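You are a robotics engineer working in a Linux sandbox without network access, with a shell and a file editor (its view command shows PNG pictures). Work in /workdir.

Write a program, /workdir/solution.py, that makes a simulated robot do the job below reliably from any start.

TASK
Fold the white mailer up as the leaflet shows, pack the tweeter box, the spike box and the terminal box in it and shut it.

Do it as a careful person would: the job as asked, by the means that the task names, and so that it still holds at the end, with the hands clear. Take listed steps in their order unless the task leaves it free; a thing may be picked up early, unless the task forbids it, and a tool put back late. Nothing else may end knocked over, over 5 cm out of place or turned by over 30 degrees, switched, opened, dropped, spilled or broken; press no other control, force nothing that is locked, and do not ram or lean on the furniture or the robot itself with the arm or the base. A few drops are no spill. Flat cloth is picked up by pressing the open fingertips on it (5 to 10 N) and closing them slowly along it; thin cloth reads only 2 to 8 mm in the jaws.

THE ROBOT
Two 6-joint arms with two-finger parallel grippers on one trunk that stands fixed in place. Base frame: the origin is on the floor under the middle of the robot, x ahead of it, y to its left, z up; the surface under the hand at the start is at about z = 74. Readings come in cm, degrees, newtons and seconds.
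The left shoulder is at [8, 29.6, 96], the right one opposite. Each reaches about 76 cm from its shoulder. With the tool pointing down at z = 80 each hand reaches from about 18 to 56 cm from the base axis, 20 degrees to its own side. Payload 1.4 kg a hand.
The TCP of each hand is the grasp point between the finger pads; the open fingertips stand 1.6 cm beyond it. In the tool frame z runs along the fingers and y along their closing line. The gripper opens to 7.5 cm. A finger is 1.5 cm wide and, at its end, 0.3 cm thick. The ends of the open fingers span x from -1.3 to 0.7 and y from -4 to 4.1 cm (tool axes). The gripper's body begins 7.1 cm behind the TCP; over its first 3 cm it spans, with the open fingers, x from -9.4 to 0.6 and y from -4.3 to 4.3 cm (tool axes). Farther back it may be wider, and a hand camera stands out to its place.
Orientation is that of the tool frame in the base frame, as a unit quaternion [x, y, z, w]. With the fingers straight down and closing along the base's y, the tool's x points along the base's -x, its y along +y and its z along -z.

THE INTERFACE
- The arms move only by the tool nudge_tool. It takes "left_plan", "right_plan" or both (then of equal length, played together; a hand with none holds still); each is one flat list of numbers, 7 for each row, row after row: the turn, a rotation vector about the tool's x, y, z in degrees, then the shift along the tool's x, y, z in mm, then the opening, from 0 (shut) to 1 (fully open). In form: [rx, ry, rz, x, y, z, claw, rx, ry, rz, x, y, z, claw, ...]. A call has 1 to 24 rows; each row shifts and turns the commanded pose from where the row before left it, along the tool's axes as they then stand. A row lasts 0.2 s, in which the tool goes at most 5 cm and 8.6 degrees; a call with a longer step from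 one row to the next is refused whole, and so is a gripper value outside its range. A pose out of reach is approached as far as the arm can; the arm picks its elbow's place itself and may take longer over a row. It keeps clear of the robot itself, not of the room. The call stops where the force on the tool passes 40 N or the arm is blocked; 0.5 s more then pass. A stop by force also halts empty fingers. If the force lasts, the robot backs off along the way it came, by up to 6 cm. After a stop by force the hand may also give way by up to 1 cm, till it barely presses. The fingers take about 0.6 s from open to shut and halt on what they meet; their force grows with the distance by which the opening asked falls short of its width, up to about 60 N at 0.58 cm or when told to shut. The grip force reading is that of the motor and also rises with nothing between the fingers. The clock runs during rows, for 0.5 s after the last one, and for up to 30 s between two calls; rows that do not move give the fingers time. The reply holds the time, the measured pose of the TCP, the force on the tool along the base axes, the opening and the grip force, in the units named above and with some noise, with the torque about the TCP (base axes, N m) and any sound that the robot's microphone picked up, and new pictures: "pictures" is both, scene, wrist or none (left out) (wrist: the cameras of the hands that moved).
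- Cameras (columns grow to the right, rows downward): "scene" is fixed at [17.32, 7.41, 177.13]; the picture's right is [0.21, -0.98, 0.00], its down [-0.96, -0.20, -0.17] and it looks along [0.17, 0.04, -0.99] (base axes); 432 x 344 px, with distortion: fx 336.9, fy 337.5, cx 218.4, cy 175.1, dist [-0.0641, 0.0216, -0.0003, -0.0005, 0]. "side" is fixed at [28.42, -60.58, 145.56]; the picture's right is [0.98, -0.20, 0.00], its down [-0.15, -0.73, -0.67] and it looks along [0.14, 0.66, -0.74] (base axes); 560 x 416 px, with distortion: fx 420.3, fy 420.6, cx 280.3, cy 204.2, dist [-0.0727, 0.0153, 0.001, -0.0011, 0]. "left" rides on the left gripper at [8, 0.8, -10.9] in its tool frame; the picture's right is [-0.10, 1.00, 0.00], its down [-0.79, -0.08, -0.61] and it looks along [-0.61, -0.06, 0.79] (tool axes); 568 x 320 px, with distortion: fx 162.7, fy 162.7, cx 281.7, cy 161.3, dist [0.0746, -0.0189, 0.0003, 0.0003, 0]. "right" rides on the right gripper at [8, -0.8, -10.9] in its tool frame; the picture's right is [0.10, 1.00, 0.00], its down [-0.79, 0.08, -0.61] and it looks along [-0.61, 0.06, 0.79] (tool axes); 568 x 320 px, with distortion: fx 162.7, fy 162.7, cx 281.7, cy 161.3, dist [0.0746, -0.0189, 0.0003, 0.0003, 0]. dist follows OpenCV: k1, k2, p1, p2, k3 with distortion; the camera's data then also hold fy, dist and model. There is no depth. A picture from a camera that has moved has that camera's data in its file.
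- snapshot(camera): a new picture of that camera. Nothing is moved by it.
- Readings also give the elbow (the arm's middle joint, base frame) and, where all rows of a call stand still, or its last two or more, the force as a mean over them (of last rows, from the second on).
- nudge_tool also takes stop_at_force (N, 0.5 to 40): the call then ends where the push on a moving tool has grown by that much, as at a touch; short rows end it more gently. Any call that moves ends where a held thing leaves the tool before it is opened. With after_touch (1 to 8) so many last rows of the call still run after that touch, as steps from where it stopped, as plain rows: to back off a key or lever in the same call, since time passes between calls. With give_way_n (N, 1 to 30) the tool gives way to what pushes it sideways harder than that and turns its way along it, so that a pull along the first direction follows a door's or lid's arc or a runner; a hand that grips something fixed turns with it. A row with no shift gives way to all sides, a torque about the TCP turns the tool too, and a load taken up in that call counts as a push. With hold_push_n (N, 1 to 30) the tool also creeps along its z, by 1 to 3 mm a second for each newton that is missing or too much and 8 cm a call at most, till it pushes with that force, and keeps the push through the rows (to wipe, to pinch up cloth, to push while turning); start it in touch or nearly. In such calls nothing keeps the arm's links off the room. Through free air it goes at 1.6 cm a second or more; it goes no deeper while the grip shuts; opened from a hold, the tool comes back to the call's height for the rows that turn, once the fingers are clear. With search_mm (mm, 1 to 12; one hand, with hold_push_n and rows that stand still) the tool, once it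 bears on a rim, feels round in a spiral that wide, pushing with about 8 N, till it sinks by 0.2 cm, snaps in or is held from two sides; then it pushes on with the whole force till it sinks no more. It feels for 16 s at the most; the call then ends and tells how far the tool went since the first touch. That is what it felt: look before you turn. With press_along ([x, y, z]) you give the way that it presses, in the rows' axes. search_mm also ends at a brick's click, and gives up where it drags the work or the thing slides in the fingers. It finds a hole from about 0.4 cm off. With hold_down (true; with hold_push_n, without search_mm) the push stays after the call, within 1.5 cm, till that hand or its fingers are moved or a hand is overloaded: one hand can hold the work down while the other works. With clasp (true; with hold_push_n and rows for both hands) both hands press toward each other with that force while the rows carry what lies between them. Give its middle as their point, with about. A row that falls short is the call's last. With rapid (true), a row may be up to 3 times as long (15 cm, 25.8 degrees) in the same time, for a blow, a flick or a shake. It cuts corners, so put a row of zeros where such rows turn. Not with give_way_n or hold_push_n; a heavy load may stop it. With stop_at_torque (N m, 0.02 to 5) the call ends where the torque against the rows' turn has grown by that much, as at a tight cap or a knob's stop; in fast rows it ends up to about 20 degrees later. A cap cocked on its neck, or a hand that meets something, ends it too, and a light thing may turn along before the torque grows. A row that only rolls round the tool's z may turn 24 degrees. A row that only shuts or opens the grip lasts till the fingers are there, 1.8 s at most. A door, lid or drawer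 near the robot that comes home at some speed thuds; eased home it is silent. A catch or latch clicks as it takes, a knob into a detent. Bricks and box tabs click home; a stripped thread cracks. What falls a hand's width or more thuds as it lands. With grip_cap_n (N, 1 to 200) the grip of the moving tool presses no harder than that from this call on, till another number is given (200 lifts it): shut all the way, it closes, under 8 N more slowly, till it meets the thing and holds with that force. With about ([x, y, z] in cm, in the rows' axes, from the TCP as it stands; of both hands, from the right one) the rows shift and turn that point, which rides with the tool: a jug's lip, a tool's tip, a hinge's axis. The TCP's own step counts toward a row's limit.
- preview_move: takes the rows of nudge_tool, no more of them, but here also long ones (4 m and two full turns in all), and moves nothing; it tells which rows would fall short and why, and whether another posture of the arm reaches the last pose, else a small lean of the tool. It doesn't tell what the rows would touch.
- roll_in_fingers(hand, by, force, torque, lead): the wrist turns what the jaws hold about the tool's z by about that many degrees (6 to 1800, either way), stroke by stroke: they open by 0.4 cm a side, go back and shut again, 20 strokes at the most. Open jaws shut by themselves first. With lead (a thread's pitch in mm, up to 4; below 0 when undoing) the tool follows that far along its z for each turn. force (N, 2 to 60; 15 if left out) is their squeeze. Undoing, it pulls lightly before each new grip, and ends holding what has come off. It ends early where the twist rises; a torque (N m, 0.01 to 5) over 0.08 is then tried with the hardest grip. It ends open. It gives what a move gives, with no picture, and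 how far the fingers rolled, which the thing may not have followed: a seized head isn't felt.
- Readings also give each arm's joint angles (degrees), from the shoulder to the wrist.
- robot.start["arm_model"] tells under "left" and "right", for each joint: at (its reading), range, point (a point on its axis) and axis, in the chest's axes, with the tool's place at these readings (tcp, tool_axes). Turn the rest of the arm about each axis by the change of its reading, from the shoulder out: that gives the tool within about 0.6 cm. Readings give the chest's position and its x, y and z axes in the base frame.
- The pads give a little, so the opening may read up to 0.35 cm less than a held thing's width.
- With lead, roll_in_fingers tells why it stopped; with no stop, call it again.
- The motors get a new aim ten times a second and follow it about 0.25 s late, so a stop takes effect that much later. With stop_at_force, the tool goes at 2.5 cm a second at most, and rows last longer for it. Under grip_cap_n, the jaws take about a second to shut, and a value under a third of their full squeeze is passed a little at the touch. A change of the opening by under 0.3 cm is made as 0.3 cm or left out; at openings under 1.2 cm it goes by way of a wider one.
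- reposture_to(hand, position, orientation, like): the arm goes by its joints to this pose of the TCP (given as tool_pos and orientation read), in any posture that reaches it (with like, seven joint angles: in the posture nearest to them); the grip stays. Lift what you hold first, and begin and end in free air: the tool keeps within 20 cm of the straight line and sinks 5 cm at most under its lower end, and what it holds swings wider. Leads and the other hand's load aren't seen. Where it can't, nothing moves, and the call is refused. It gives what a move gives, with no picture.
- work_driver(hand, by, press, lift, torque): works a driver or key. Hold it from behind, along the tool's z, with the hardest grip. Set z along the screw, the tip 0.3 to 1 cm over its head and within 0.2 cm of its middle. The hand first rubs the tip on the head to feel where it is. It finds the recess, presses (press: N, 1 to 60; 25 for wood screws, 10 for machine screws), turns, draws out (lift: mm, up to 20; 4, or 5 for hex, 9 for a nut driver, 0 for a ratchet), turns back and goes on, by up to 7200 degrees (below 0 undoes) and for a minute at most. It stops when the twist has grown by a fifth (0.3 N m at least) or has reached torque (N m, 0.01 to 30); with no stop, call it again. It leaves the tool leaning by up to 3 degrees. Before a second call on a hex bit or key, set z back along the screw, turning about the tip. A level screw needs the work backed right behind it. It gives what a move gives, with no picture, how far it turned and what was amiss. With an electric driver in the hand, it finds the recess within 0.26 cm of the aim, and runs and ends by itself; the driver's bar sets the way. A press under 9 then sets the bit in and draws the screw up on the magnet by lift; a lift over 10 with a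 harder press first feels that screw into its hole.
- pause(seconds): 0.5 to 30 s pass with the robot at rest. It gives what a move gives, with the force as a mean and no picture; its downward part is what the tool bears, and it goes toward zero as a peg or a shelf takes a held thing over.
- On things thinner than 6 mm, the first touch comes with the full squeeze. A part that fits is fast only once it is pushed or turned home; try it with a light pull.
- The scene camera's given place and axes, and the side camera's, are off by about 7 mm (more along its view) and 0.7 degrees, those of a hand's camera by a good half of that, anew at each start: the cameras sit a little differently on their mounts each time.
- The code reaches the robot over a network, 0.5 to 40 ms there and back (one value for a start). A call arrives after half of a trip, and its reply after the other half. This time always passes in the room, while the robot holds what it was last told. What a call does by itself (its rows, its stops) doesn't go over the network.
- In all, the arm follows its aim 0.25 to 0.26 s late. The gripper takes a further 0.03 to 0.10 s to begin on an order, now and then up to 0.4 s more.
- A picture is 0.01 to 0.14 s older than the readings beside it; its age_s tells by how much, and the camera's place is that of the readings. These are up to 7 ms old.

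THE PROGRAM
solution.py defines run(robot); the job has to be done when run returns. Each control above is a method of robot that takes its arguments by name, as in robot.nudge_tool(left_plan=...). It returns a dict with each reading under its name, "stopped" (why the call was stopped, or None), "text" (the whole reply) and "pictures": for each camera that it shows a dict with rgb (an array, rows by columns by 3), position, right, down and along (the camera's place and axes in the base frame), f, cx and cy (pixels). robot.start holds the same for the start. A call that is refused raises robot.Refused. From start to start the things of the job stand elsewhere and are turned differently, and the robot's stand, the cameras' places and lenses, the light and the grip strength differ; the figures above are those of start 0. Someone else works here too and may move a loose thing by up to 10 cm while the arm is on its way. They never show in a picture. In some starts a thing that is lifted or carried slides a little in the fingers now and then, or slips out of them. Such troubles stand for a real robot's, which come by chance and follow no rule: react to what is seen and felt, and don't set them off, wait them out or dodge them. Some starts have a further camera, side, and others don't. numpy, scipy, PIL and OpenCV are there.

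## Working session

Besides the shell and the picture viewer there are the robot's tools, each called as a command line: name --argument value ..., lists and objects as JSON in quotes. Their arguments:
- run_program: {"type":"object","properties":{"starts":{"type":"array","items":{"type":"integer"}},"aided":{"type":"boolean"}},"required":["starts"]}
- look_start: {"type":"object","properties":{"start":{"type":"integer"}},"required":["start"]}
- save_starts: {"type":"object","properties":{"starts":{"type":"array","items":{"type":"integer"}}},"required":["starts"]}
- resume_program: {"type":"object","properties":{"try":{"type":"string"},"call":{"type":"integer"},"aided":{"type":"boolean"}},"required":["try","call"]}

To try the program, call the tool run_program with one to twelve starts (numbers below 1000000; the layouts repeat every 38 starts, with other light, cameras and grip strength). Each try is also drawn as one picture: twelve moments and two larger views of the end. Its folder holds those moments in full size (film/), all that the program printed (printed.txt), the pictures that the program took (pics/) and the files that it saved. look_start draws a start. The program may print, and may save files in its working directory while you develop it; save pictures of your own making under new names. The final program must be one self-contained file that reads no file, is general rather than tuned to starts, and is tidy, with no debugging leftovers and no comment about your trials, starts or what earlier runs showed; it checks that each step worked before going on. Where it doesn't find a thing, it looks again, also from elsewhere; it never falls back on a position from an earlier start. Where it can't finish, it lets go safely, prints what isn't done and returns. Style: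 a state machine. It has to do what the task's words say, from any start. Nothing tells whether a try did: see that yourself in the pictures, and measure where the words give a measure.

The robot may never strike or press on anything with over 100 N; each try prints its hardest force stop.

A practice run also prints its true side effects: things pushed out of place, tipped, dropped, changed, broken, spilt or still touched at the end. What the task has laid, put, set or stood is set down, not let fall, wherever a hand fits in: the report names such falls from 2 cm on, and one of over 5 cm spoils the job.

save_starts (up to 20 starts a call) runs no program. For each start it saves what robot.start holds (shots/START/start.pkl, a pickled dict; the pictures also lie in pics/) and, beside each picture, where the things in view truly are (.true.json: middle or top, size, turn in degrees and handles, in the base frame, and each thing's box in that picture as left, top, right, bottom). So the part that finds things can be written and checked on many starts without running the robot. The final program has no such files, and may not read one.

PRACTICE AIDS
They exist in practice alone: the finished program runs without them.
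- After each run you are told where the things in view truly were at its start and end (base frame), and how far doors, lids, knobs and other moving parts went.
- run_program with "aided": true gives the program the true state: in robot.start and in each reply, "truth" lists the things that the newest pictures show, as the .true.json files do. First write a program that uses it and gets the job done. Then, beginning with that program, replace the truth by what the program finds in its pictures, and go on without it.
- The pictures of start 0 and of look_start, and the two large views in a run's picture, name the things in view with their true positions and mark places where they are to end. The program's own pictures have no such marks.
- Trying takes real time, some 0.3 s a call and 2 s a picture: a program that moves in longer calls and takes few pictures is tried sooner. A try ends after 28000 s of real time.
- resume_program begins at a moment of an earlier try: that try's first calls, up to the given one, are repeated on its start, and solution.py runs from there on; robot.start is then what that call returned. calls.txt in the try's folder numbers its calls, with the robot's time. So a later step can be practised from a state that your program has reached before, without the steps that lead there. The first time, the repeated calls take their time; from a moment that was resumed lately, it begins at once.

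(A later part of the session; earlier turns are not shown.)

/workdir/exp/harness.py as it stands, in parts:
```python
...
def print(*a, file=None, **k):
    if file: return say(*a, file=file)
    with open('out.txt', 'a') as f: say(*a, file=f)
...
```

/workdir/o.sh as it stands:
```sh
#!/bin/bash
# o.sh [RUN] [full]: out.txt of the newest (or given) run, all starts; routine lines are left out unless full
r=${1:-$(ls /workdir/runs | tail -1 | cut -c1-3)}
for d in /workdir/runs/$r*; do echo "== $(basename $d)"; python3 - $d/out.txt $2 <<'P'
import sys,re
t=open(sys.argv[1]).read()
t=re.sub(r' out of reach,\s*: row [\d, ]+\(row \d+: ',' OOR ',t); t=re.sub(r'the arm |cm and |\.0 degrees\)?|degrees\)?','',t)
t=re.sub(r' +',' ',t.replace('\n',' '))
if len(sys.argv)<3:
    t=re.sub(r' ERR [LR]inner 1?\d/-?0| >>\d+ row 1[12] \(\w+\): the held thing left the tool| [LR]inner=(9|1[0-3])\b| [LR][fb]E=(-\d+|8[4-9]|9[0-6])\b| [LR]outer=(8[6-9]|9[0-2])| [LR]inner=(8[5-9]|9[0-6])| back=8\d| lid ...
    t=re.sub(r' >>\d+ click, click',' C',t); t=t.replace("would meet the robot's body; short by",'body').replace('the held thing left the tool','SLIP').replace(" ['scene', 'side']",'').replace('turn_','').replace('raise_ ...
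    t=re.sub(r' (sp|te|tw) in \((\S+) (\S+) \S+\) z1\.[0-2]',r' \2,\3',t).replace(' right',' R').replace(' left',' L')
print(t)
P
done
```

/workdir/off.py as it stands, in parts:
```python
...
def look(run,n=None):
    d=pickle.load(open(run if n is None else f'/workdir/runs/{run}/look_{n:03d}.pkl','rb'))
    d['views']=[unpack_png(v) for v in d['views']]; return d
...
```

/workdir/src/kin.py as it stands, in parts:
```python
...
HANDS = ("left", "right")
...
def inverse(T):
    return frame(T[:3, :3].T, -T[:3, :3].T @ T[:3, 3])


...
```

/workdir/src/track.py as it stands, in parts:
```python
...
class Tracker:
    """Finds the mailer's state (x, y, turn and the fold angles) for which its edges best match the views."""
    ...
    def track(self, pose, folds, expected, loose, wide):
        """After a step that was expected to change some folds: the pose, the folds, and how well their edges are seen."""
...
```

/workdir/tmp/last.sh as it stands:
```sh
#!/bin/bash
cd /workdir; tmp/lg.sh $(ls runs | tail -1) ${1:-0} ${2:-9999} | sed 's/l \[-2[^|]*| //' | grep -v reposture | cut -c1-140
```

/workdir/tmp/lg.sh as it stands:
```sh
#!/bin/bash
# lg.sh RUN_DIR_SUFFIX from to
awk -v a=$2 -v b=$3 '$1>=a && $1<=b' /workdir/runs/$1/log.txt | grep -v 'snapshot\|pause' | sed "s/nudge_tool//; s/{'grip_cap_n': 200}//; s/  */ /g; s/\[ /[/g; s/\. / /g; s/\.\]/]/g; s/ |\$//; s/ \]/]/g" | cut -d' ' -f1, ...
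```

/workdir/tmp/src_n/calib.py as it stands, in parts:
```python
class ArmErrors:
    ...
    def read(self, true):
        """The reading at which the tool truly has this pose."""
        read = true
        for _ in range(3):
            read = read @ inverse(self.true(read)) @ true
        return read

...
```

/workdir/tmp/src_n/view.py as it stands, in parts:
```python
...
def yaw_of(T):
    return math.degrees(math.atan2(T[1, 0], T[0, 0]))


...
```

resume_program --try "104_start64" --call 580 --aided true

```text
start 64: the program ran to its end; ended at 961 s after 57 calls; force stops 0; side effects: none; picture: runs/108_start64/film.png
truly, at the start (base frame, cm): white mailer middle [27.1, 9.8, 74.1], turned -94.0 degrees; tweeter box middle [24.7, 43.1, 74.9], turned -5.0 degrees; white mailer inside top [27.5, 9.8, 74.3], turned -94.0 degrees; spike box middle [33.2, -30.6, 74.8], turned -93.0 degrees; terminal box middle [35.9, -16.9, 74.8], turned 94.0 degrees; white mailer right outer wall middle [26.2, -4.2, 74.1], turned to -0.0 degrees (shut 90.0, open 0.0); white mailer right wall top middle [25.9, -8.1, 74.1], turned to 0.0 degrees (shut 90.0, open 0.0); white mailer right inner wall middle [25.7, -12.0, 74.1], turned to 0.0 degrees (shut 90.0, open 0.0); white mailer right back ear middle [35.7, -3.4, 74.1], turned to 0.0 degrees (shut 90.0, open 0.0); white mailer right front ear middle [16.9, -2.2, 74.1], turned to -0.0 degrees (shut 90.0, open 0.0); white mailer back wall middle [36.6, 9.2, 74.1], turned to -0.0 degrees (shut 90.0, open 0.0); white mailer left outer wall middle [28.0, 23.8, 74.1], turned to -0.0 degrees (shut 90.0, open 0.0); white mailer right lid wing middle [45.2, -3.3, 74.1], turned to 0.0 degrees (shut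 90.0, open 0.0); white mailer front wall middle [17.6, 10.4, 74.1], turned to -0.0 degrees (shut 90.0, open 0.0); white mailer left wall top middle [28.2, 27.8, 74.1], turned to 0.0 degrees (shut 90.0, open 0.0); white mailer left back ear middle [37.3, 21.8, 74.1], turned to 0.0 degrees (shut 90.0, open 0.0)
truly, at the end (base frame, cm): white mailer middle [40.3, 0.9, 74.1], turned -89.0 degrees; tweeter box middle [40.6, 1.0, 75.2], turned -90.0 degrees; spike box middle [40.2, 6.8, 75.1], turned -179.0 degrees; terminal box middle [40.6, -4.8, 75.1], turned 1.0 degrees; white mailer left wall top middle [40.1, 10.9, 81.5], turned to 78.8 degrees (shut 90.0, open 0.0); white mailer left lid wing middle [39.6, 10.0, 82.5], turned to 91.4 degrees (shut 90.0, open 0.0); white mailer right wall top middle [40.4, -9.1, 81.5], turned to 77.9 degrees (shut 90.0, open 0.0); white mailer right lid wing middle [39.9, -8.1, 82.5], turned to 93.3 degrees (shut 90.0, open 0.0); white mailer left outer wall middle [40.1, 11.3, 77.8], turned to 89.7 degrees (shut 90.0, open 0.0); white mailer right outer wall middle [40.4, -9.4, 77.8], turned to 89.7 degrees (shut 90.0, open 0.0); white mailer tuck flap middle [33.3, 0.8, 87.7], turned to 40.5 degrees (shut 90.0, open 0.0); red plug middle [43.8, -50.6, 74.7], turned -90.0 degrees; white mailer lid middle [41.3, 0.9, 84.7], turned to 54.0 degrees (shut 90.0, open 0.0); red lead middle [31.4, -53.0, 74.3]; white mailer front wall middle [34.4, 0.8, 77.8], turned to 91.0 degrees (shut 90.0, open 0.0); red plug middle [43.8, -55.4, 74.7], turned -90.0 degrees
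truly, parts that move: white mailer right outer wall turns from 90 (shut) to 0 (open) degrees: -0 at the start, -0 to 89.7 on the way, 89.7 at the end; white mailer right wall top turns from 90 (shut) to 0 (open) degrees: 0 at the start, 0 to 78.6 on the way, 77.9 at the end; white mailer right inner wall turns from 90 (shut) to 0 (open) degrees: 0 at the start, 0 to 101.4 on the way, 101.4 at the end; white mailer right back ear turns from 90 (shut) to 0 (open) degrees: 0 at the start, 0 to 0 on the way, 0 at the end; white mailer right front ear turns from 90 (shut) to 0 (open) degrees: -0 at the start, -0 to -0 on the way, -0 at the end; white mailer back wall turns from 90 (shut) to 0 (open) degrees: -0 at the start, -0 to 91.1 on the way, 91 at the end; white mailer left outer wall turns from 90 (shut) to 0 (open) degrees: -0 at the start, -0 to 89.7 on the way, 89.7 at the end; white mailer right lid wing turns from 90 (shut) to 0 (open) degrees: 0 at the start, 0 to 93.5 on the way, 93.3 at the end
DONE
```

```bash
cd /workdir; tmp/last.sh | sed -n '3,14p'; ./o.sh; ls runs/108*/glance*
```

```text
587 r [1.1 -1.5 12.4] z [-16 -0] aim [1.2 -1.3 11.5] F [-0 1 3] g 6.5 | lid=47 tuck=84 M(0.2 1.0 -1)
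590 r [1.2 -1.6 11.5] z [-16 -1] aim [1.3 -1.1 10.5] F [-0 -2 5] g 6.5 | lid=54 tuck=82 M(0.2 1.1 -1)
597 r [1.2 -1.3 11.4] z [-16 -1] aim [1.3 -0.6 10.5] F [1 -4 3] g 5.8 | lid=57 tuck=85 M(0.1 1.3 -1)
604 r [1.1 -1.2 11.3] z [-16 -1] aim [1.3 -0.4 10.5] F [0 -4 3] g 5.2 | lid=57 tuck=90 M(0.1 1.3 -1)
611 r [1.1 -1.7 9.9] z [-15 6] aim [1.3 -1.1 8.8] F [-1 -1 5] g 4.9 | lid=68 tuck=94 M(0.1 1.3 -1)
614 r [1.1 -2.1 8.4] z [-15 7] aim [2 -2.6 6.9] F [-0 -2 4] g 4.9 | lid=80 tuck=82 M(0.1 1.3 -1)
617 r [1.2 -3.3 8.6] z [-15 -10] aim [1.7 -3.5 7.8] F [1 -3 3] g 7.5 | lid=86 tuck=51 M(0.2 1.5 -1)
620 r [1 -3.4 8.5] z [-15 -10] aim [1.7 -4.1 6.7] F [1 1 10] g 7.5 | lid=87 tuck=46 M(0.2 1.5 -1)
623 r [1.1 -3.6 8.2] z [-15 -10] aim [3.3 -6.3 3.8] F [0 -2 19] g 7.5 | lid=87 tuck=39 M(0.2 1.5 -1)
627 r [1.3 -3.5 17.8] z [-14 -10] aim [1 -3.6 18.2] F [0 -1 -2] g 7.5 | lid=54 tuck=40 M(0.2 1.5 -1)
630 r [29.4 -4 19.2] z [0 10] aim [29.3 -3.9 19.4] F [-0 2 1] g 0.0 | lid=54 tuck=40 M(0.2 1.4 -1)
== 108_start64
#580 shut G 56,82:-8.1/54,82:-8.1 G 58,104:-6.0/57,85:-7.9 G 60,90:-7.4/57,90:-7.4 lid=56 tuck=41 Lwing=110 ERR Lwing 110/91 DONE t=961 real 70 
runs/108_start64/glance_596.pkl
runs/108_start64/glance_603.pkl
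runs/108_start64/glance_610.pkl
```

```bash
cd /workdir; cat > tmp/g1.py <<'E'
exec(open('/workdir/off.py').read())
for f in sorted(glob.glob('runs/%s*/glance_*.pkl'%sys.argv[1])):
    d=look(f); T=Tracker(d['views'])
    pose,folds,q=T.track(d['pose'],{**d['folds'],**d['expected']},{},('lid','tuck'),False)
    E=inverse(d['M'])@pose if d['M'] is not None else np.eye(4)*np.nan; B=inverse(d['pose'])@pose
    print(f[5:],'moved',B[:2,3],'err',E[:2,3],'%.1f'%yaw_of(E),'lid %.0f/%.0f tuck %.0f/%.0f q %.2f'%(folds['lid'],d['true'].get('lid',0),folds['tuck'],d['true'].get('tuck',0),q))
E
python3 tmp/g1.py 108; python3 - <<'E'
exec(open('/workdir/off.py').read())
d=look('runs/108_start64/glance_603.pkl'); ims=[]
for v in d['views']:
    im=np.clip(v.rgb-4,0,255).astype(np.uint8)[...,::-1]
    if v.camera in HANDS: im=im[::-1,::-1]
    ims.append(np.pad(im,((0,344-im.shape[0]),(0,0),(0,0))))
cv2.imwrite('/workdir/tmp/a.png',np.hstack(ims))
E
```

```text
108_start64/glance_596.pkl moved [ 0.1 -0. ] err [-0.06 -0.16] 0.7 lid 56/54 tuck 82/82 q 0.20
108_start64/glance_603.pkl moved [0.4  0.34] err [ 0.26 -0.01] 0.5 lid 58/57 tuck 104/85 q 0.14
108_start64/glance_610.pkl moved [0.1 0.3] err [-0.04 -0.08] 0.7 lid 60/57 tuck 90/90 q 0.20
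```

View /workdir/tmp/a.png

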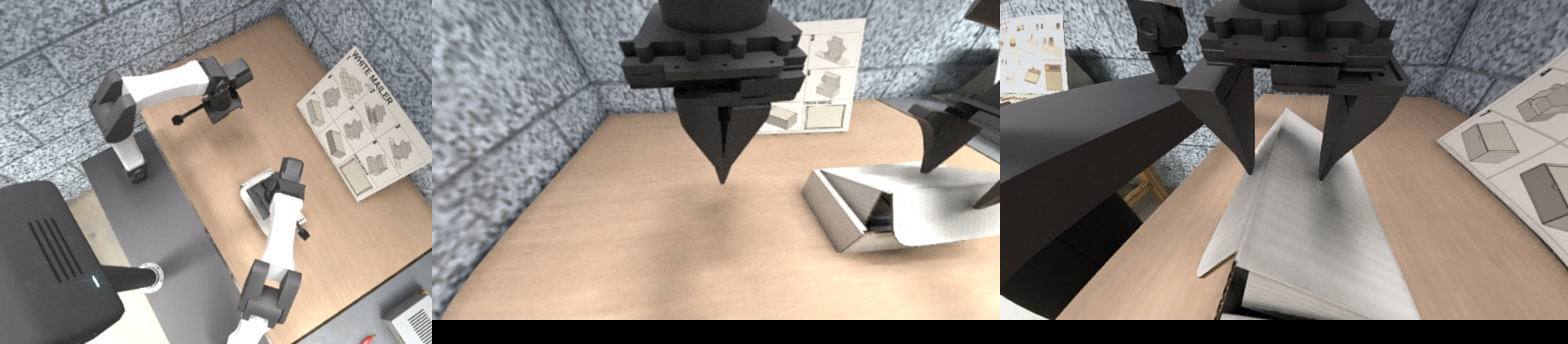

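```bash
cd /workdir; wc -l src/*.py exp/harness.py; cat src/lid.py
```

```text
    82 src/calib.py
    71 src/eyes.py
   284 src/fold.py
    69 src/goods.py
   351 src/job.py
   176 src/kin.py
   145 src/lid.py
    62 src/mailer.py
   142 src/outline.py
   209 src/pack.py
    99 src/plan.py
   242 src/rig.py
    54 src/table.py
   205 src/track.py
   107 src/view.py
   130 exp/harness.py
  2428 total


ON_THE_GOODS = 2.1
TUCKED_IN = -5.3


def lid_frames(lid, tuck=0.0):
    return panel_frames({"back": 90, "lid": lid, "tuck": tuck})


def side_on(s, lean):
    """Fingers that reach in from side s along a flap's faces, in the axes of the flat blank."""
    return aimed(np.dot(cos_sin(lean), [-Y, -s * X]), s * X - Y)


def crease_tuck(rig, s, lid, top=113):
    """While the other hand holds the packed tray down, takes the tuck by its faces and bends it over; the lid keeps its place."""
    hand, holder, upright = HAND_AT[s], HAND_AT[-s], -16
    R = turn(X, 16) @ aimed(leaning(s * X, 25), -s * X)
    way = [standing([-s * 13, -3.5, 13], R), standing([-s * 3, -2, 10], R)]

    def grip(lid_angle, tuck=0.0, back=0.0):
        return lid_frames(lid_angle, tuck)["tuck"] @ tip_at([s * (4.5 + back), 26.5, CARD / 2], side_on(s, 68))

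    def bent(lid_angle, tuck, down=3.0, ahead=-1.7):
        F, T = lid_frames(lid_angle)["lid"], grip(lid_angle, tuck)
        on_crease = apply(inverse(T), apply(F, [s * 4.5, 24.66, 0]))
        return shifted(rig.pushing(hand, T, F[:3, :3] @ [0, -down, ahead], on_crease), *lag)

    hold_base(rig, holder, -s, -0.4, R, -16 * Z, way, ON_THE_GOODS)
    rig.travel({hand: [grip(lid, back=16), grip(lid, back=8)]}, 5)
    rig.move({hand: grip(lid)}, step=2)
    rig.settle(hand, grip(lid), 2, 0.3)
    lag = rig.lag(hand)
    rig.move({hand: [0] * 2}, grip_cap_n=200)
    rig.move({hand: [bent(lid, 0, 2, 0)] + [bent(lid + (upright - lid) * a / 60, a) for a in range(10, 61, 10)]}, step=1.5)
    rig.move({hand: [bent(upright, a) for a in range(70, 101, 10)]}, step=1.5)
    _, y, z = apply(rig.pose(hand) @ inverse(grip(0)), [0, 5.9, 18.9])
    yielded = np.clip(math.degrees(math.atan2(5.9 - y, z - 7.47)) - upright, -5, 15)
    rig.move({hand: bent(upright, top + yielded)}, step=1.5)
    rig.move({hand: [bent(upright, 90, 2, -1), bent(upright, 75, 1, -0.5), bent(upright, 63, 0, 0)]}, step=1.5)
    rig.move({hand: [3, 3, shifted(rig.aim(hand), x=s * 10)]}, step=2)
    rest(rig, hand, by_way_of=[shifted(rig.aim(hand), x=s * 8, y=-3)])
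    rig.move({holder: [rig.pose(holder), *way[::-1]]}, step=2.5)
    rest(rig, holder)


def onto_the_goods(s):
    """A way for the hand of side s under the tuck and down on the middle box."""
    def leant(lean, x, y, z):
        return standing([s * (1.2 + x), y, ON_THE_GOODS + z], turn(Y, s * 8) @ aimed(leaning(Y, lean), -Y))

    return [leant(30, 16, -3.8, 7.9), leant(30, 0, -3.8, 6.7), leant(35, 0, -1.6, 3.4), leant(39.5, 0, 0.5, 0)]


def fold_wing(rig, s, lid):
    """While the other hand holds the packed tray down, sweeps a wing round and pinches it against the lid."""
    hand, holder = HAND_AT[s], HAND_AT[-s]
    F, R = lid_frames(lid + 9)["lid"], side_on(s, 78)

    def key(out, front, back, push=0.0):
        opening = max(0, front - back)
        T = F @ tip_at([s * (9.22 + out), 18.8, CARD / 2 + front - opening / 2], R)
        return rig.pushing(hand, T, F[:3, :3] @ unit([-s * front, 0, out]) * push), opening

    *way, held = onto_the_goods(-s)
    rig.travel({holder: way}, 0)
    hold(rig, holder, held, -15 * Z)
    before = key(3.6, -4, 0)[0]
    rig.travel({hand: [shifted(before, x=s * 9, y=-8), shifted(before, x=s * 7)]}, 0)
    rig.move({hand: before}, step=2)
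    rig.move({hand: [key(3.6, 0, 0, 1), key(3.3, 2.2, -1, 2), key(2.4, 3.5, -2.5, 2), key(0.8, 3.9, -3, 2), key(-1, 3.5, -3, 2),
                     key(-2.3, 2.4, -2, 2), key(-3.1, 1.2, -1, 1), key(-3.4, 0.5, -0.5), key(-3.4, 0.5, -0.5)]}, step=1.2, grip_cap_n=200)
    rig.call("pause", seconds=1)
    rig.move({hand: [key(-3, 1.2, -1.5), key(-2, 2.6, -2), key(1, 3, -2.5), key(9, 3, -2.5)]}, step=1.5)
    rig.move({holder: [rig.pose(holder)] + [shifted(T, z=0.6) for T in way[::-1]]}, step=2.5)
    rest(rig, *HANDS)


def astride(s, lid, tuck, on_tuck, on_lid=None, tilt=None, opening=None):
    """Pose and opening with one fingertip on the tuck and the other on the lid, so far from their crease, or level with it."""
    F = lid_frames(lid, tuck)
    front = apply(F["tuck"], [s * 1.5, 24.66 + on_tuck, 0])
    back = None if on_lid is None else apply(F["lid"], [s * 1.5, 24.66 - on_lid, 0])
    if tilt is not None:
        across = np.array([0, *cos_sin(tilt)]) * opening
        front, back = (front, front + across) if back is None else (back - across, back)
    line = back - front
    return tip_at((front + back) / 2, turn(line, s * 15) @ aimed(np.cross(line, X), s * X), (0.3, 0)), np.linalg.norm(line)


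def shut_lid(rig, s, lid, tuck, glance):
    """Brings the lid down between two fingers that keep the tuck bent in, steers the tuck behind the front wall and presses.

    Before the tuck's edge reaches the wall, the fingers pinch it inward until a glance shows that it will pass."""
    hand, lag, pinch = HAND_AT[s], np.zeros(3), 0.0

    def follow(*keys, press=0.0, pinch=0.0):
        way = [astride(s, *key) for key in keys]
        rig.move({hand: [(shifted(rig.pushing(hand, T, -press * (Z + 0.2 * Y)), *lag + Y * pinch / 2), opening - pinch)
                         for T, opening in way]}, step=1.2)

    def felt_lid():
        tips = [apply(rig.pose(hand), [0.3, k * rig.arms[hand].opening / 2, TIP]) for k in (-1, 1)]
        _, y, z = max(tips, key=lambda tip: tip[1])
        return math.degrees(math.atan2(5.9 - y, z - 7.47))

    first, poised = (lid, tuck, 5, None, 5, JAWS), (46, 106, 4.6, 6)
    above = astride(s, *first)[0]
    rig.travel({hand: [shifted(above, x=s * 14, y=-2, z=3), shifted(above, z=2.5)]}, JAWS)
    rig.settle(hand, shifted(above, z=2), 1, 0.3)
    follow(first, (lid + 6, (tuck + 103) / 2, 5, None, -2, JAWS), (lid + 9, 103, 5, None, -8, JAWS),
           (5, 105, 4.8, 2.3), (18, 105, 4.8, 3.6), (32, 105, 4.7, 5), poised)
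    rig.settle(hand, astride(s, *poised)[0], 2, 0.25, (1, 0.5, 1))
    lag = rig.aim(hand)[:3, 3] - astride(s, *poised)[0][:3, 3]
    for _ in range(4):
        short = TUCKED_IN - apply(lid_frames(*glance(*poised[:2]))["tuck"], [0, 31.3, 0])[1]
        if short < 0.2 or pinch > 1.5:
            break
        pinch += np.clip(0.75 * short, 0.32, 1.0)
        follow(poised, pinch=pinch)
    for press, more in ((3, 0), (5, 0.5), (7, 1), (10, 0.5), (14, 0), (18, 0)):
        if felt_lid() < 62:
            follow((50, 107, 4.4, 6), (55, 107, 4.2, 6), (63, 105, 3.4, 6), pinch=pinch + more)
        follow((72, 100, 2.6, 6), press=press, pinch=pinch + more)
        if felt_lid() > 69:
            break
    follow((73, 100, 4, 6, 2, 6.6), (76, 100, 4, 6, -10, JAWS), press=3)
    follow((82, 90, 4, 5.7, -12, JAWS), (90, 90, 4, 5.5, -12, JAWS), press=3)
    follow((90, 90, 4, 5.5, -12, JAWS), press=14)
    rig.call("pause", seconds=2)
    lift_off(rig, hand, 10)
    rest(rig, hand, by_way_of=[shifted(rig.aim(hand), x=s * 14, z=2)])


def press_lid(rig, s, lid):
    """Presses a lid that stands ajar home by its front edge."""
    hand, R = HAND_AT[s], aimed(leaning(-s * X, 10), s * X)
    ajar, home = (standing(apply(lid_frames(angle)["lid"], [0, 23, 0]), R) for angle in (lid, 90))
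    rig.travel({hand: [shifted(ajar, x=s * 14, z=8), shifted(ajar, z=4)]}, 0)
    rig.move({hand: ajar}, step=1.5)
    rig.move({hand: rig.pushing(hand, home, -22 * Z)}, step=0.8)
    rig.call("pause", seconds=2)
    lift_off(rig, hand, 8)
    rest(rig, hand, by_way_of=[shifted(rig.aim(hand), x=s * 14, z=2)])
```

```bash
cd /workdir; cat src/job.py; cat tmp/sh.sh; cat tmp/last.sh; cat dev.sh; cat mk.sh
```

```text
ANYWHERE = (15, 65), (-30, 35), np.arange(0, 360, 4)
TRAY = grid(np.arange(-8.5, 8.6, 0.5), np.arange(-5, 5.1, 0.5), CARD)
SHUT = 86.5
LOOKOUTS = [ASIDE, gazing(40, 36, 98, 0, 0, 0), gazing(33, 20, 103, 20, 20, 0), gazing(26, 48, 95, -120, 20, 60)]


class GiveUp(Exception):
    """The job cannot be finished."""


def squared_by(side):
    """The folds that a locked side wall holds square."""
    return dict.fromkeys([*(f"{side} {part}" for part in ("outer", "inner", "front ear", "back ear")), *WALLS.values()], 90.0)


class Job:
    """A state machine: after each step the cameras look again, and what they show decides the next state."""
    TRIES = 6

    def __init__(self, robot):
        self.rig = Rig(robot)
        self.eyes = Eyes(self.rig)
        self.plan, self.pose = None, None
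        self.folds, self.expected, self.loose = dict.fromkeys(FOLDS, 0.0), {}, set()
        self.boxes, self.packed, self.held, self.sighted = {}, set(), None, None
        self.felt, self.clicked, self.locked = Counter(), set(), set()
        self.tries, self.troubles = Counter(), 0

    def run(self):
        while state := self.next_state():
            name, *arguments = state
            key = (name, *(a for a in arguments if isinstance(a, (str, int))))
            self.tries[key] += 1
            if self.tries[key] > self.TRIES:
                raise GiveUp(f"{name.replace('_', ' ')} failed again and again")
            self.enter(name, arguments)

    def enter(self, name, arguments):
        try:
            getattr(self, name)(*arguments)
            self.troubles = 0
        except (Trouble, self.rig.robot.Refused) as trouble:
            print(f"{name.replace('_', ' ')}: {trouble}")
            self.troubles += 1
            self.recover()
        if self.plan:
            self.look()

    def next_state(self):
        folds = self.folds
        if not self.plan:
            return ("survey",)
        for name in (n for n in GOODS if n not in self.packed and n not in self.boxes and not self.tries["seek", n]):
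            return ("seek", name)
        if min(folds["front"], folds["back"]) < 72 and not self.locked:
            slack = 2.5 + 0.5 * self.tries["turn_blank",]
            if max(folds["front"], folds["back"]) < 10 and not self.lies_at(self.plan.across, slack, 2.5 * slack):
                return self.clearing("turning") or ("turn_blank",)
            return self.clearing("walls") or (("raise_front",) if folds["front"] < 10 else ("raise_back",) if self.tuck_height() < 1.6
                                              else ("stand_back",) if folds["back"] < 72 else ("stand_front",))
        slack = 1.8 + 0.3 * self.tries["slide",]
        if folds["lid"] < 10 and not self.lies_at(self.plan.facing, slack, 2.2 * slack):
            return self.clearing("sliding") or ("slide",)
        for side in (s for s in HANDS[::-1] if s not in self.locked):
            if self.stands(side):
                return ("press_side", side)
            if min(folds[f"{side} {wall} ear"] for wall in WALLS.values()) < 65:
                return self.clearing("sides") or ("turn_ears", side)
        for side in (s for s in HANDS[::-1] if s not in self.locked):
            return self.clearing("sides") or ("roll_side", side)
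        for name in (n for n in GOODS if n not in self.packed):
            return ("seek", name) if name not in self.boxes else self.clearing("packing") or ("pack", name)
        if folds["lid"] > 70:
            return None if folds["lid"] > SHUT else ("press_shut",)
        if folds["tuck"] < 45 and max(folds["left wing"], folds["right wing"]) < 45:
            return ("bend_tuck",)
        for side in HANDS:
            if folds[f"{side} wing"] < 85:
                return ("turn_wing", side)
        return ("shut",)

    # What is known of the table

    def lies_at(self, goal, distance, angle):
        return (np.array(gap(self.pose, goal)) < (distance, angle)).all()

    def tuck_height(self):
        return apply(panel_frames(self.folds)["tuck"], [0, 31.3, 0])[2]

    def stands(self, side):
        return self.folds[f"{side} outer"] > 80

    def bench(self):
        return Bench(self.rig, self.plan.table, placed(self.pose, self.folds), self.boxes, min(self.troubles, 3))

    def clearing(self, stage):
        bench, (now, later) = self.bench(), self.plan.needs(stage, self.pose)
        for name in self.boxes:
            move = self.tries["park", name] + self.tries["draw", name] < 6 and bench.clearing(name, now, later, stage == "packing")
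            if move:
                return move[0], name, move[1:]
        return None

    def look(self):
        """Finds the mailer and the loose boxes anew, if need be with the hands elsewhere."""
        for lookout in [None, REST, *LOOKOUTS[1:3]]:
            if lookout is not None:
                self.look_from(lookout)
            views = self.eyes.look(*self.eyes.fixed, *HANDS)
            if self.follow_mailer(views, self.loose, False) or self.follow_mailer(views, self.loose, True):
                break
        else:
            raise GiveUp("the mailer is not to be seen lying on the table")
        if lookout is not None:
            rest(self.rig, *HANDS)
        for side in self.clicked - self.locked:
            if self.stands(side):
                self.locked.add(side)
                self.loose -= set(squared_by(side))
                self.folds.update(squared_by(side))
        self.clicked = set()
        self.follow_boxes(views)

    def look_from(self, lookout):
        self.rig.travel({hand: inverse(self.rig.work) @ mirrored(lookout, hand) for hand in HANDS}, 0)

    def follow_mailer(self, views, loose, wide):
        """Takes the mailer's pose and folds from the views; tells whether they show it well enough."""
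        views = [view for view in views if view.camera != "side"]
        guess = self.pose if self.loose or self.expected else search_blank(views, *ANYWHERE)
        pose, folds, quality = Tracker(views).track(guess, self.folds, self.expected, loose, wide)
        if quality < 0.13:
            return False
        self.rig.work = self.pose = pose
        self.folds, self.loose, self.expected = folds, self.loose | set(self.expected), {}
        return True

    def glance(self, lid, tuck):
        """The angles of lid and tuck while a hand holds them at about these."""
        views = self.eyes.look("scene", *HANDS)
        _, folds, quality = Tracker(views).track(self.pose, {**self.folds, "lid": lid, "tuck": tuck}, {}, ("lid", "tuck"), False)
        return (folds["lid"], folds["tuck"]) if quality > 0.13 else (lid, tuck)

    def follow_boxes(self, views):
        """Seeks each box that is not packed: in the tray, once that is made, and on the table."""
        bench, table = self.bench(), self.plan.table
        for name in (name for name in GOODS if name not in self.packed and name != self.sighted):
            if len(self.locked) == 2 and spot_box(views, bench.frames, name, apply(self.pose, TRAY))[1] > 0.03:
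                self.packed.add(name)
                self.boxes.pop(name, None)
            elif (found := find_box(views, bench.frames, name, CELLS, (table.inside > 0) & (table.room > 0))) is not None:
                self.boxes[name] = bench.laid(name, found)
        self.sighted = None

    def undone(self):
        steps = {"folding the tray": len(self.locked) == 2, **{f"packing the {name}": name in self.packed for name in GOODS},
                 "shutting the lid": self.folds["lid"] > SHUT}
        return [step for step, done in steps.items() if not done]

    def sight_box(self, hand, name):
        """From above a box, looks until it lies still; gives its pose, turned as near as may be to the known one."""
        known, last = self.boxes[name], None
        for _ in range(5):
            around = known[:3, 3] + grid(np.arange(-12, 12.1, 0.75), np.arange(-12, 12.1, 0.75), 0)
            found = find_box(self.eyes.look(hand), placed(self.pose, self.folds), name, around)
            if found is None:
                del self.boxes[name]
                raise Trouble(f"the {name} is not where it was")
            found = min((found @ frame(turn(Z, a)) for a in like_turns(name)), key=lambda pose: gap(pose, known)[1])
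            if last is not None and gap(found, last)[0] < 0.35:
                self.boxes[name] = found
                if gap(found, known)[0] < 2 and gap(found, known)[1] < 12:
                    return found
                self.sighted = name
                break
            last = found
        raise Trouble(f"the {name} has moved")

    def recover(self):
        """Sets down what is held, lets go, and takes both hands up and out of the way."""
        rig = self.rig
        rig.work = np.eye(4)
        try:
            if self.held and holds(rig, *self.held[:2]):
                hand, name, T = self.held
                rig.travel({hand: [shifted(rig.pose(hand), z=3), shifted(T, z=10), shifted(T, z=3)]})
                set_down(rig, hand, name, T, JAWS)
            self.held = None
            for hand in sorted(HANDS, key=lambda hand: -rig.tip(hand)[2]):
                if gap(rig.pose(hand), mirrored(REST, hand))[0] > 3:
                    with suppress(Trouble):
                        let_go(rig, hand)
            rest(rig, *HANDS)
        except (Trouble, rig.robot.Refused) as trouble:
            print(f"letting go: {trouble}")

    # The states

    def survey(self):
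        rig, eyes = self.rig, self.eyes
        rig.travel({hand: mirrored(ASIDE, hand) for hand in HANDS}, 0)
        fixed, close = eyes.look(*eyes.fixed), []
        blank = search_blank(fixed, *ANYWHERE)
        blank = fit_mailer(fixed[:1], blank, {}, {}, (8, 4, 3))[0]
        for T in CALIBRATION_POSES:
            rig.travel({hand: mirrored(T, hand) for hand in HANDS})
            close += eyes.look(*HANDS)
        rest(rig, *HANDS)
        self.pose = eyes.calibrate(close, fixed, blank)
        self.plan = Plan(Table(fixed + close, self.pose))
        self.follow_boxes(fixed + close)

    def seek(self, name):
        for T in LOOKOUTS:
            self.look_from(T)
            self.follow_boxes(self.eyes.look(*self.eyes.fixed, *HANDS))
            if name in self.boxes:
                self.tries["seek", name] = 0
                break
        rest(self.rig, *HANDS)

    def pick_up(self, hand, name, grip):
        self.rig.work = np.eye(4)
        self.rig.travel({hand: way_down(self.rig, hand, self.boxes[name] @ grip)}, JAWS)
        T = self.sight_box(hand, name) @ grip
        self.held = hand, name, T
        return take(self.rig, hand, name, T)

    def park(self, name, move):
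        hand, grip, put = move
        put = shifted(put, z=self.pick_up(hand, name, grip))
        self.rig.travel({hand: self.bench().carrying(hand, self.held[2], put)})
        set_down(self.rig, hand, name, put, JAWS)
        self.held, self.boxes[name] = None, put @ inverse(grip)
        lift_off(self.rig, hand, 6)
        rest(self.rig, hand)

    def draw(self, name, move):
        self.rig.work = np.eye(4)
        hand, way = move
        del self.boxes[name]
        slide_fingers(self.rig, {hand: (way, [0 * Z] * len(way))})

    def turn_blank(self):
        self.rig.work = np.eye(4)
        slide_fingers(self.rig, squeezing(self.bench(), self.plan.drags(self.pose)))

    def raise_front(self):
        self.expected = {"front": 18}
        self.felt["front"] = pry_front(self.rig)

    def raise_back(self):
        self.expected = {"back": 5, "lid": 10}
        self.felt["back"] = pry_back(self.rig)

    def stand_back(self):
        self.expected = {"back": 85, "lid": -17}
        fold_back(self.rig, self.felt["back"], self.folds["back"] > 45)
        self.folds.update({f"{side} back ear": -36.0 for side in SIDES})

    def stand_front(self):
        self.expected = {"front": 88}
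        fold_front(self.rig, self.felt["front"])
        self.folds.update({f"{side} front ear": -36.0 for side in SIDES})

    def slide(self):
        self.loose |= {name for name in FOLDS if name.endswith("ear") and name.split()[0] not in self.locked}
        slide_by_front_wall(self.rig, self.folds["front"], self.plan.facing)
        self.pose = self.plan.facing

    def turn_ears(self, side):
        hold_for_side(self.rig, SIDES[side], 1)
        for e, wall in WALLS.items():
            if self.folds[f"{side} {wall} ear"] < 65:
                self.expected[f"{side} {wall} ear"] = 88
                fold_ear(self.rig, SIDES[side], e)
        rest(self.rig, side)
        leave_the_tray(self.rig, SIDES[side])

    def roll_side(self, side):
        rig, s, inner = self.rig, SIDES[side], f"{side} inner"
        hold_for_side(rig, s)
        if self.folds[inner] < 6:
            self.expected = {inner: 12}
            self.felt[side] = pry_side(rig, s)
            rest(rig, side)
            self.follow_mailer(self.eyes.look("scene", side), (), False)
        if self.folds[inner] >= 6:
            self.expected = squared_by(side)
            with self.listening(side):
                roll_side(rig, s, self.felt[side], self.folds[f"{side} outer"] > 30)
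                lock_side(rig, s, self.felt[side])
        leave_the_tray(rig, s)

    def press_side(self, side):
        rig, s = self.rig, SIDES[side]
        hold_for_side(rig, s)
        with self.listening(side):
            straddle_side(rig, s)
            lock_side(rig, s, self.felt[side])
        if self.tries["press_side", side] > 1:
            self.clicked.add(side)
        leave_the_tray(rig, s)

    @contextmanager
    def listening(self, side):
        clicks = self.rig.clicks
        try:
            yield
        finally:
            if self.rig.clicks > clicks:
                self.clicked.add(side)

    def pack(self, name):
        rig, choice = self.rig, self.bench().packing_grip(name, self.boxes[name])
        if not choice:
            raise Trouble(f"no hand can take the {name}")
        hand, grip = choice
        high, lean = self.pick_up(hand, name, grip), math.degrees(math.acos(-grip[2, 2]))
        rig.travel({hand: self.bench().carrying(hand, self.held[2], self.pose @ shifted(beside_the_tray(SIDES[hand], lean), z=-3))})
        rig.work = self.pose
        put_in_the_tray(rig, hand, name, lean, high)
        self.held = None

    def bend_tuck(self):
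        self.expected = {"tuck": 56}
        crease_tuck(self.rig, 1, self.folds["lid"])

    def turn_wing(self, side):
        self.expected = {f"{side} wing": 95, "lid": -13}
        fold_wing(self.rig, SIDES[side], self.folds["lid"])

    def shut(self):
        self.expected = {"lid": 91, "tuck": 88}
        shut_lid(self.rig, 1, self.folds["lid"], self.folds["tuck"], self.glance)

    def press_shut(self):
        self.expected = {"lid": 91, "tuck": 88}
        press_lid(self.rig, 1, self.folds["lid"])


def run(robot):
    job = Job(robot)
    try:
        job.run()
        print("The mailer is folded, packed and shut.")
    except GiveUp as reason:
        job.recover()
        print(f"Stopped, because {reason}. Not done: {', '.join(job.undone())}.")
#!/bin/bash
# sh.sh RUN CALL dy [extra]
cd /workdir; ./dev.sh "RESUME=('$1',$2); WATCH=('lid','tuck'); WATCH_CAMS=('scene','left')
$4
def MAIN(job):
    job.rig.work=job.rig.work@frame(p=[0,$3,0]); job.enter('shut',[])"
#!/bin/bash
cd /workdir; tmp/lg.sh $(ls runs | tail -1) ${1:-0} ${2:-9999} | sed 's/l \[-2[^|]*| //' | grep -v reposture | cut -c1-140
#!/bin/bash
# dev.sh ['python settings']
cd /workdir; (cd src; cat kin.py calib.py mailer.py view.py outline.py $(ls track.py 2>/dev/null) rig.py eyes.py table.py goods.py fold.py lid.py plan.py pack.py job.py; cat ../exp/harness.py; echo "$1") > solution.py; python3 -m py_compile solution.py; python3 -m pyflakes solution.py 2>/dev/null | head
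#!/bin/bash
cd /workdir; cat "$@" > solution.py; python3 -m py_compile solution.py
```

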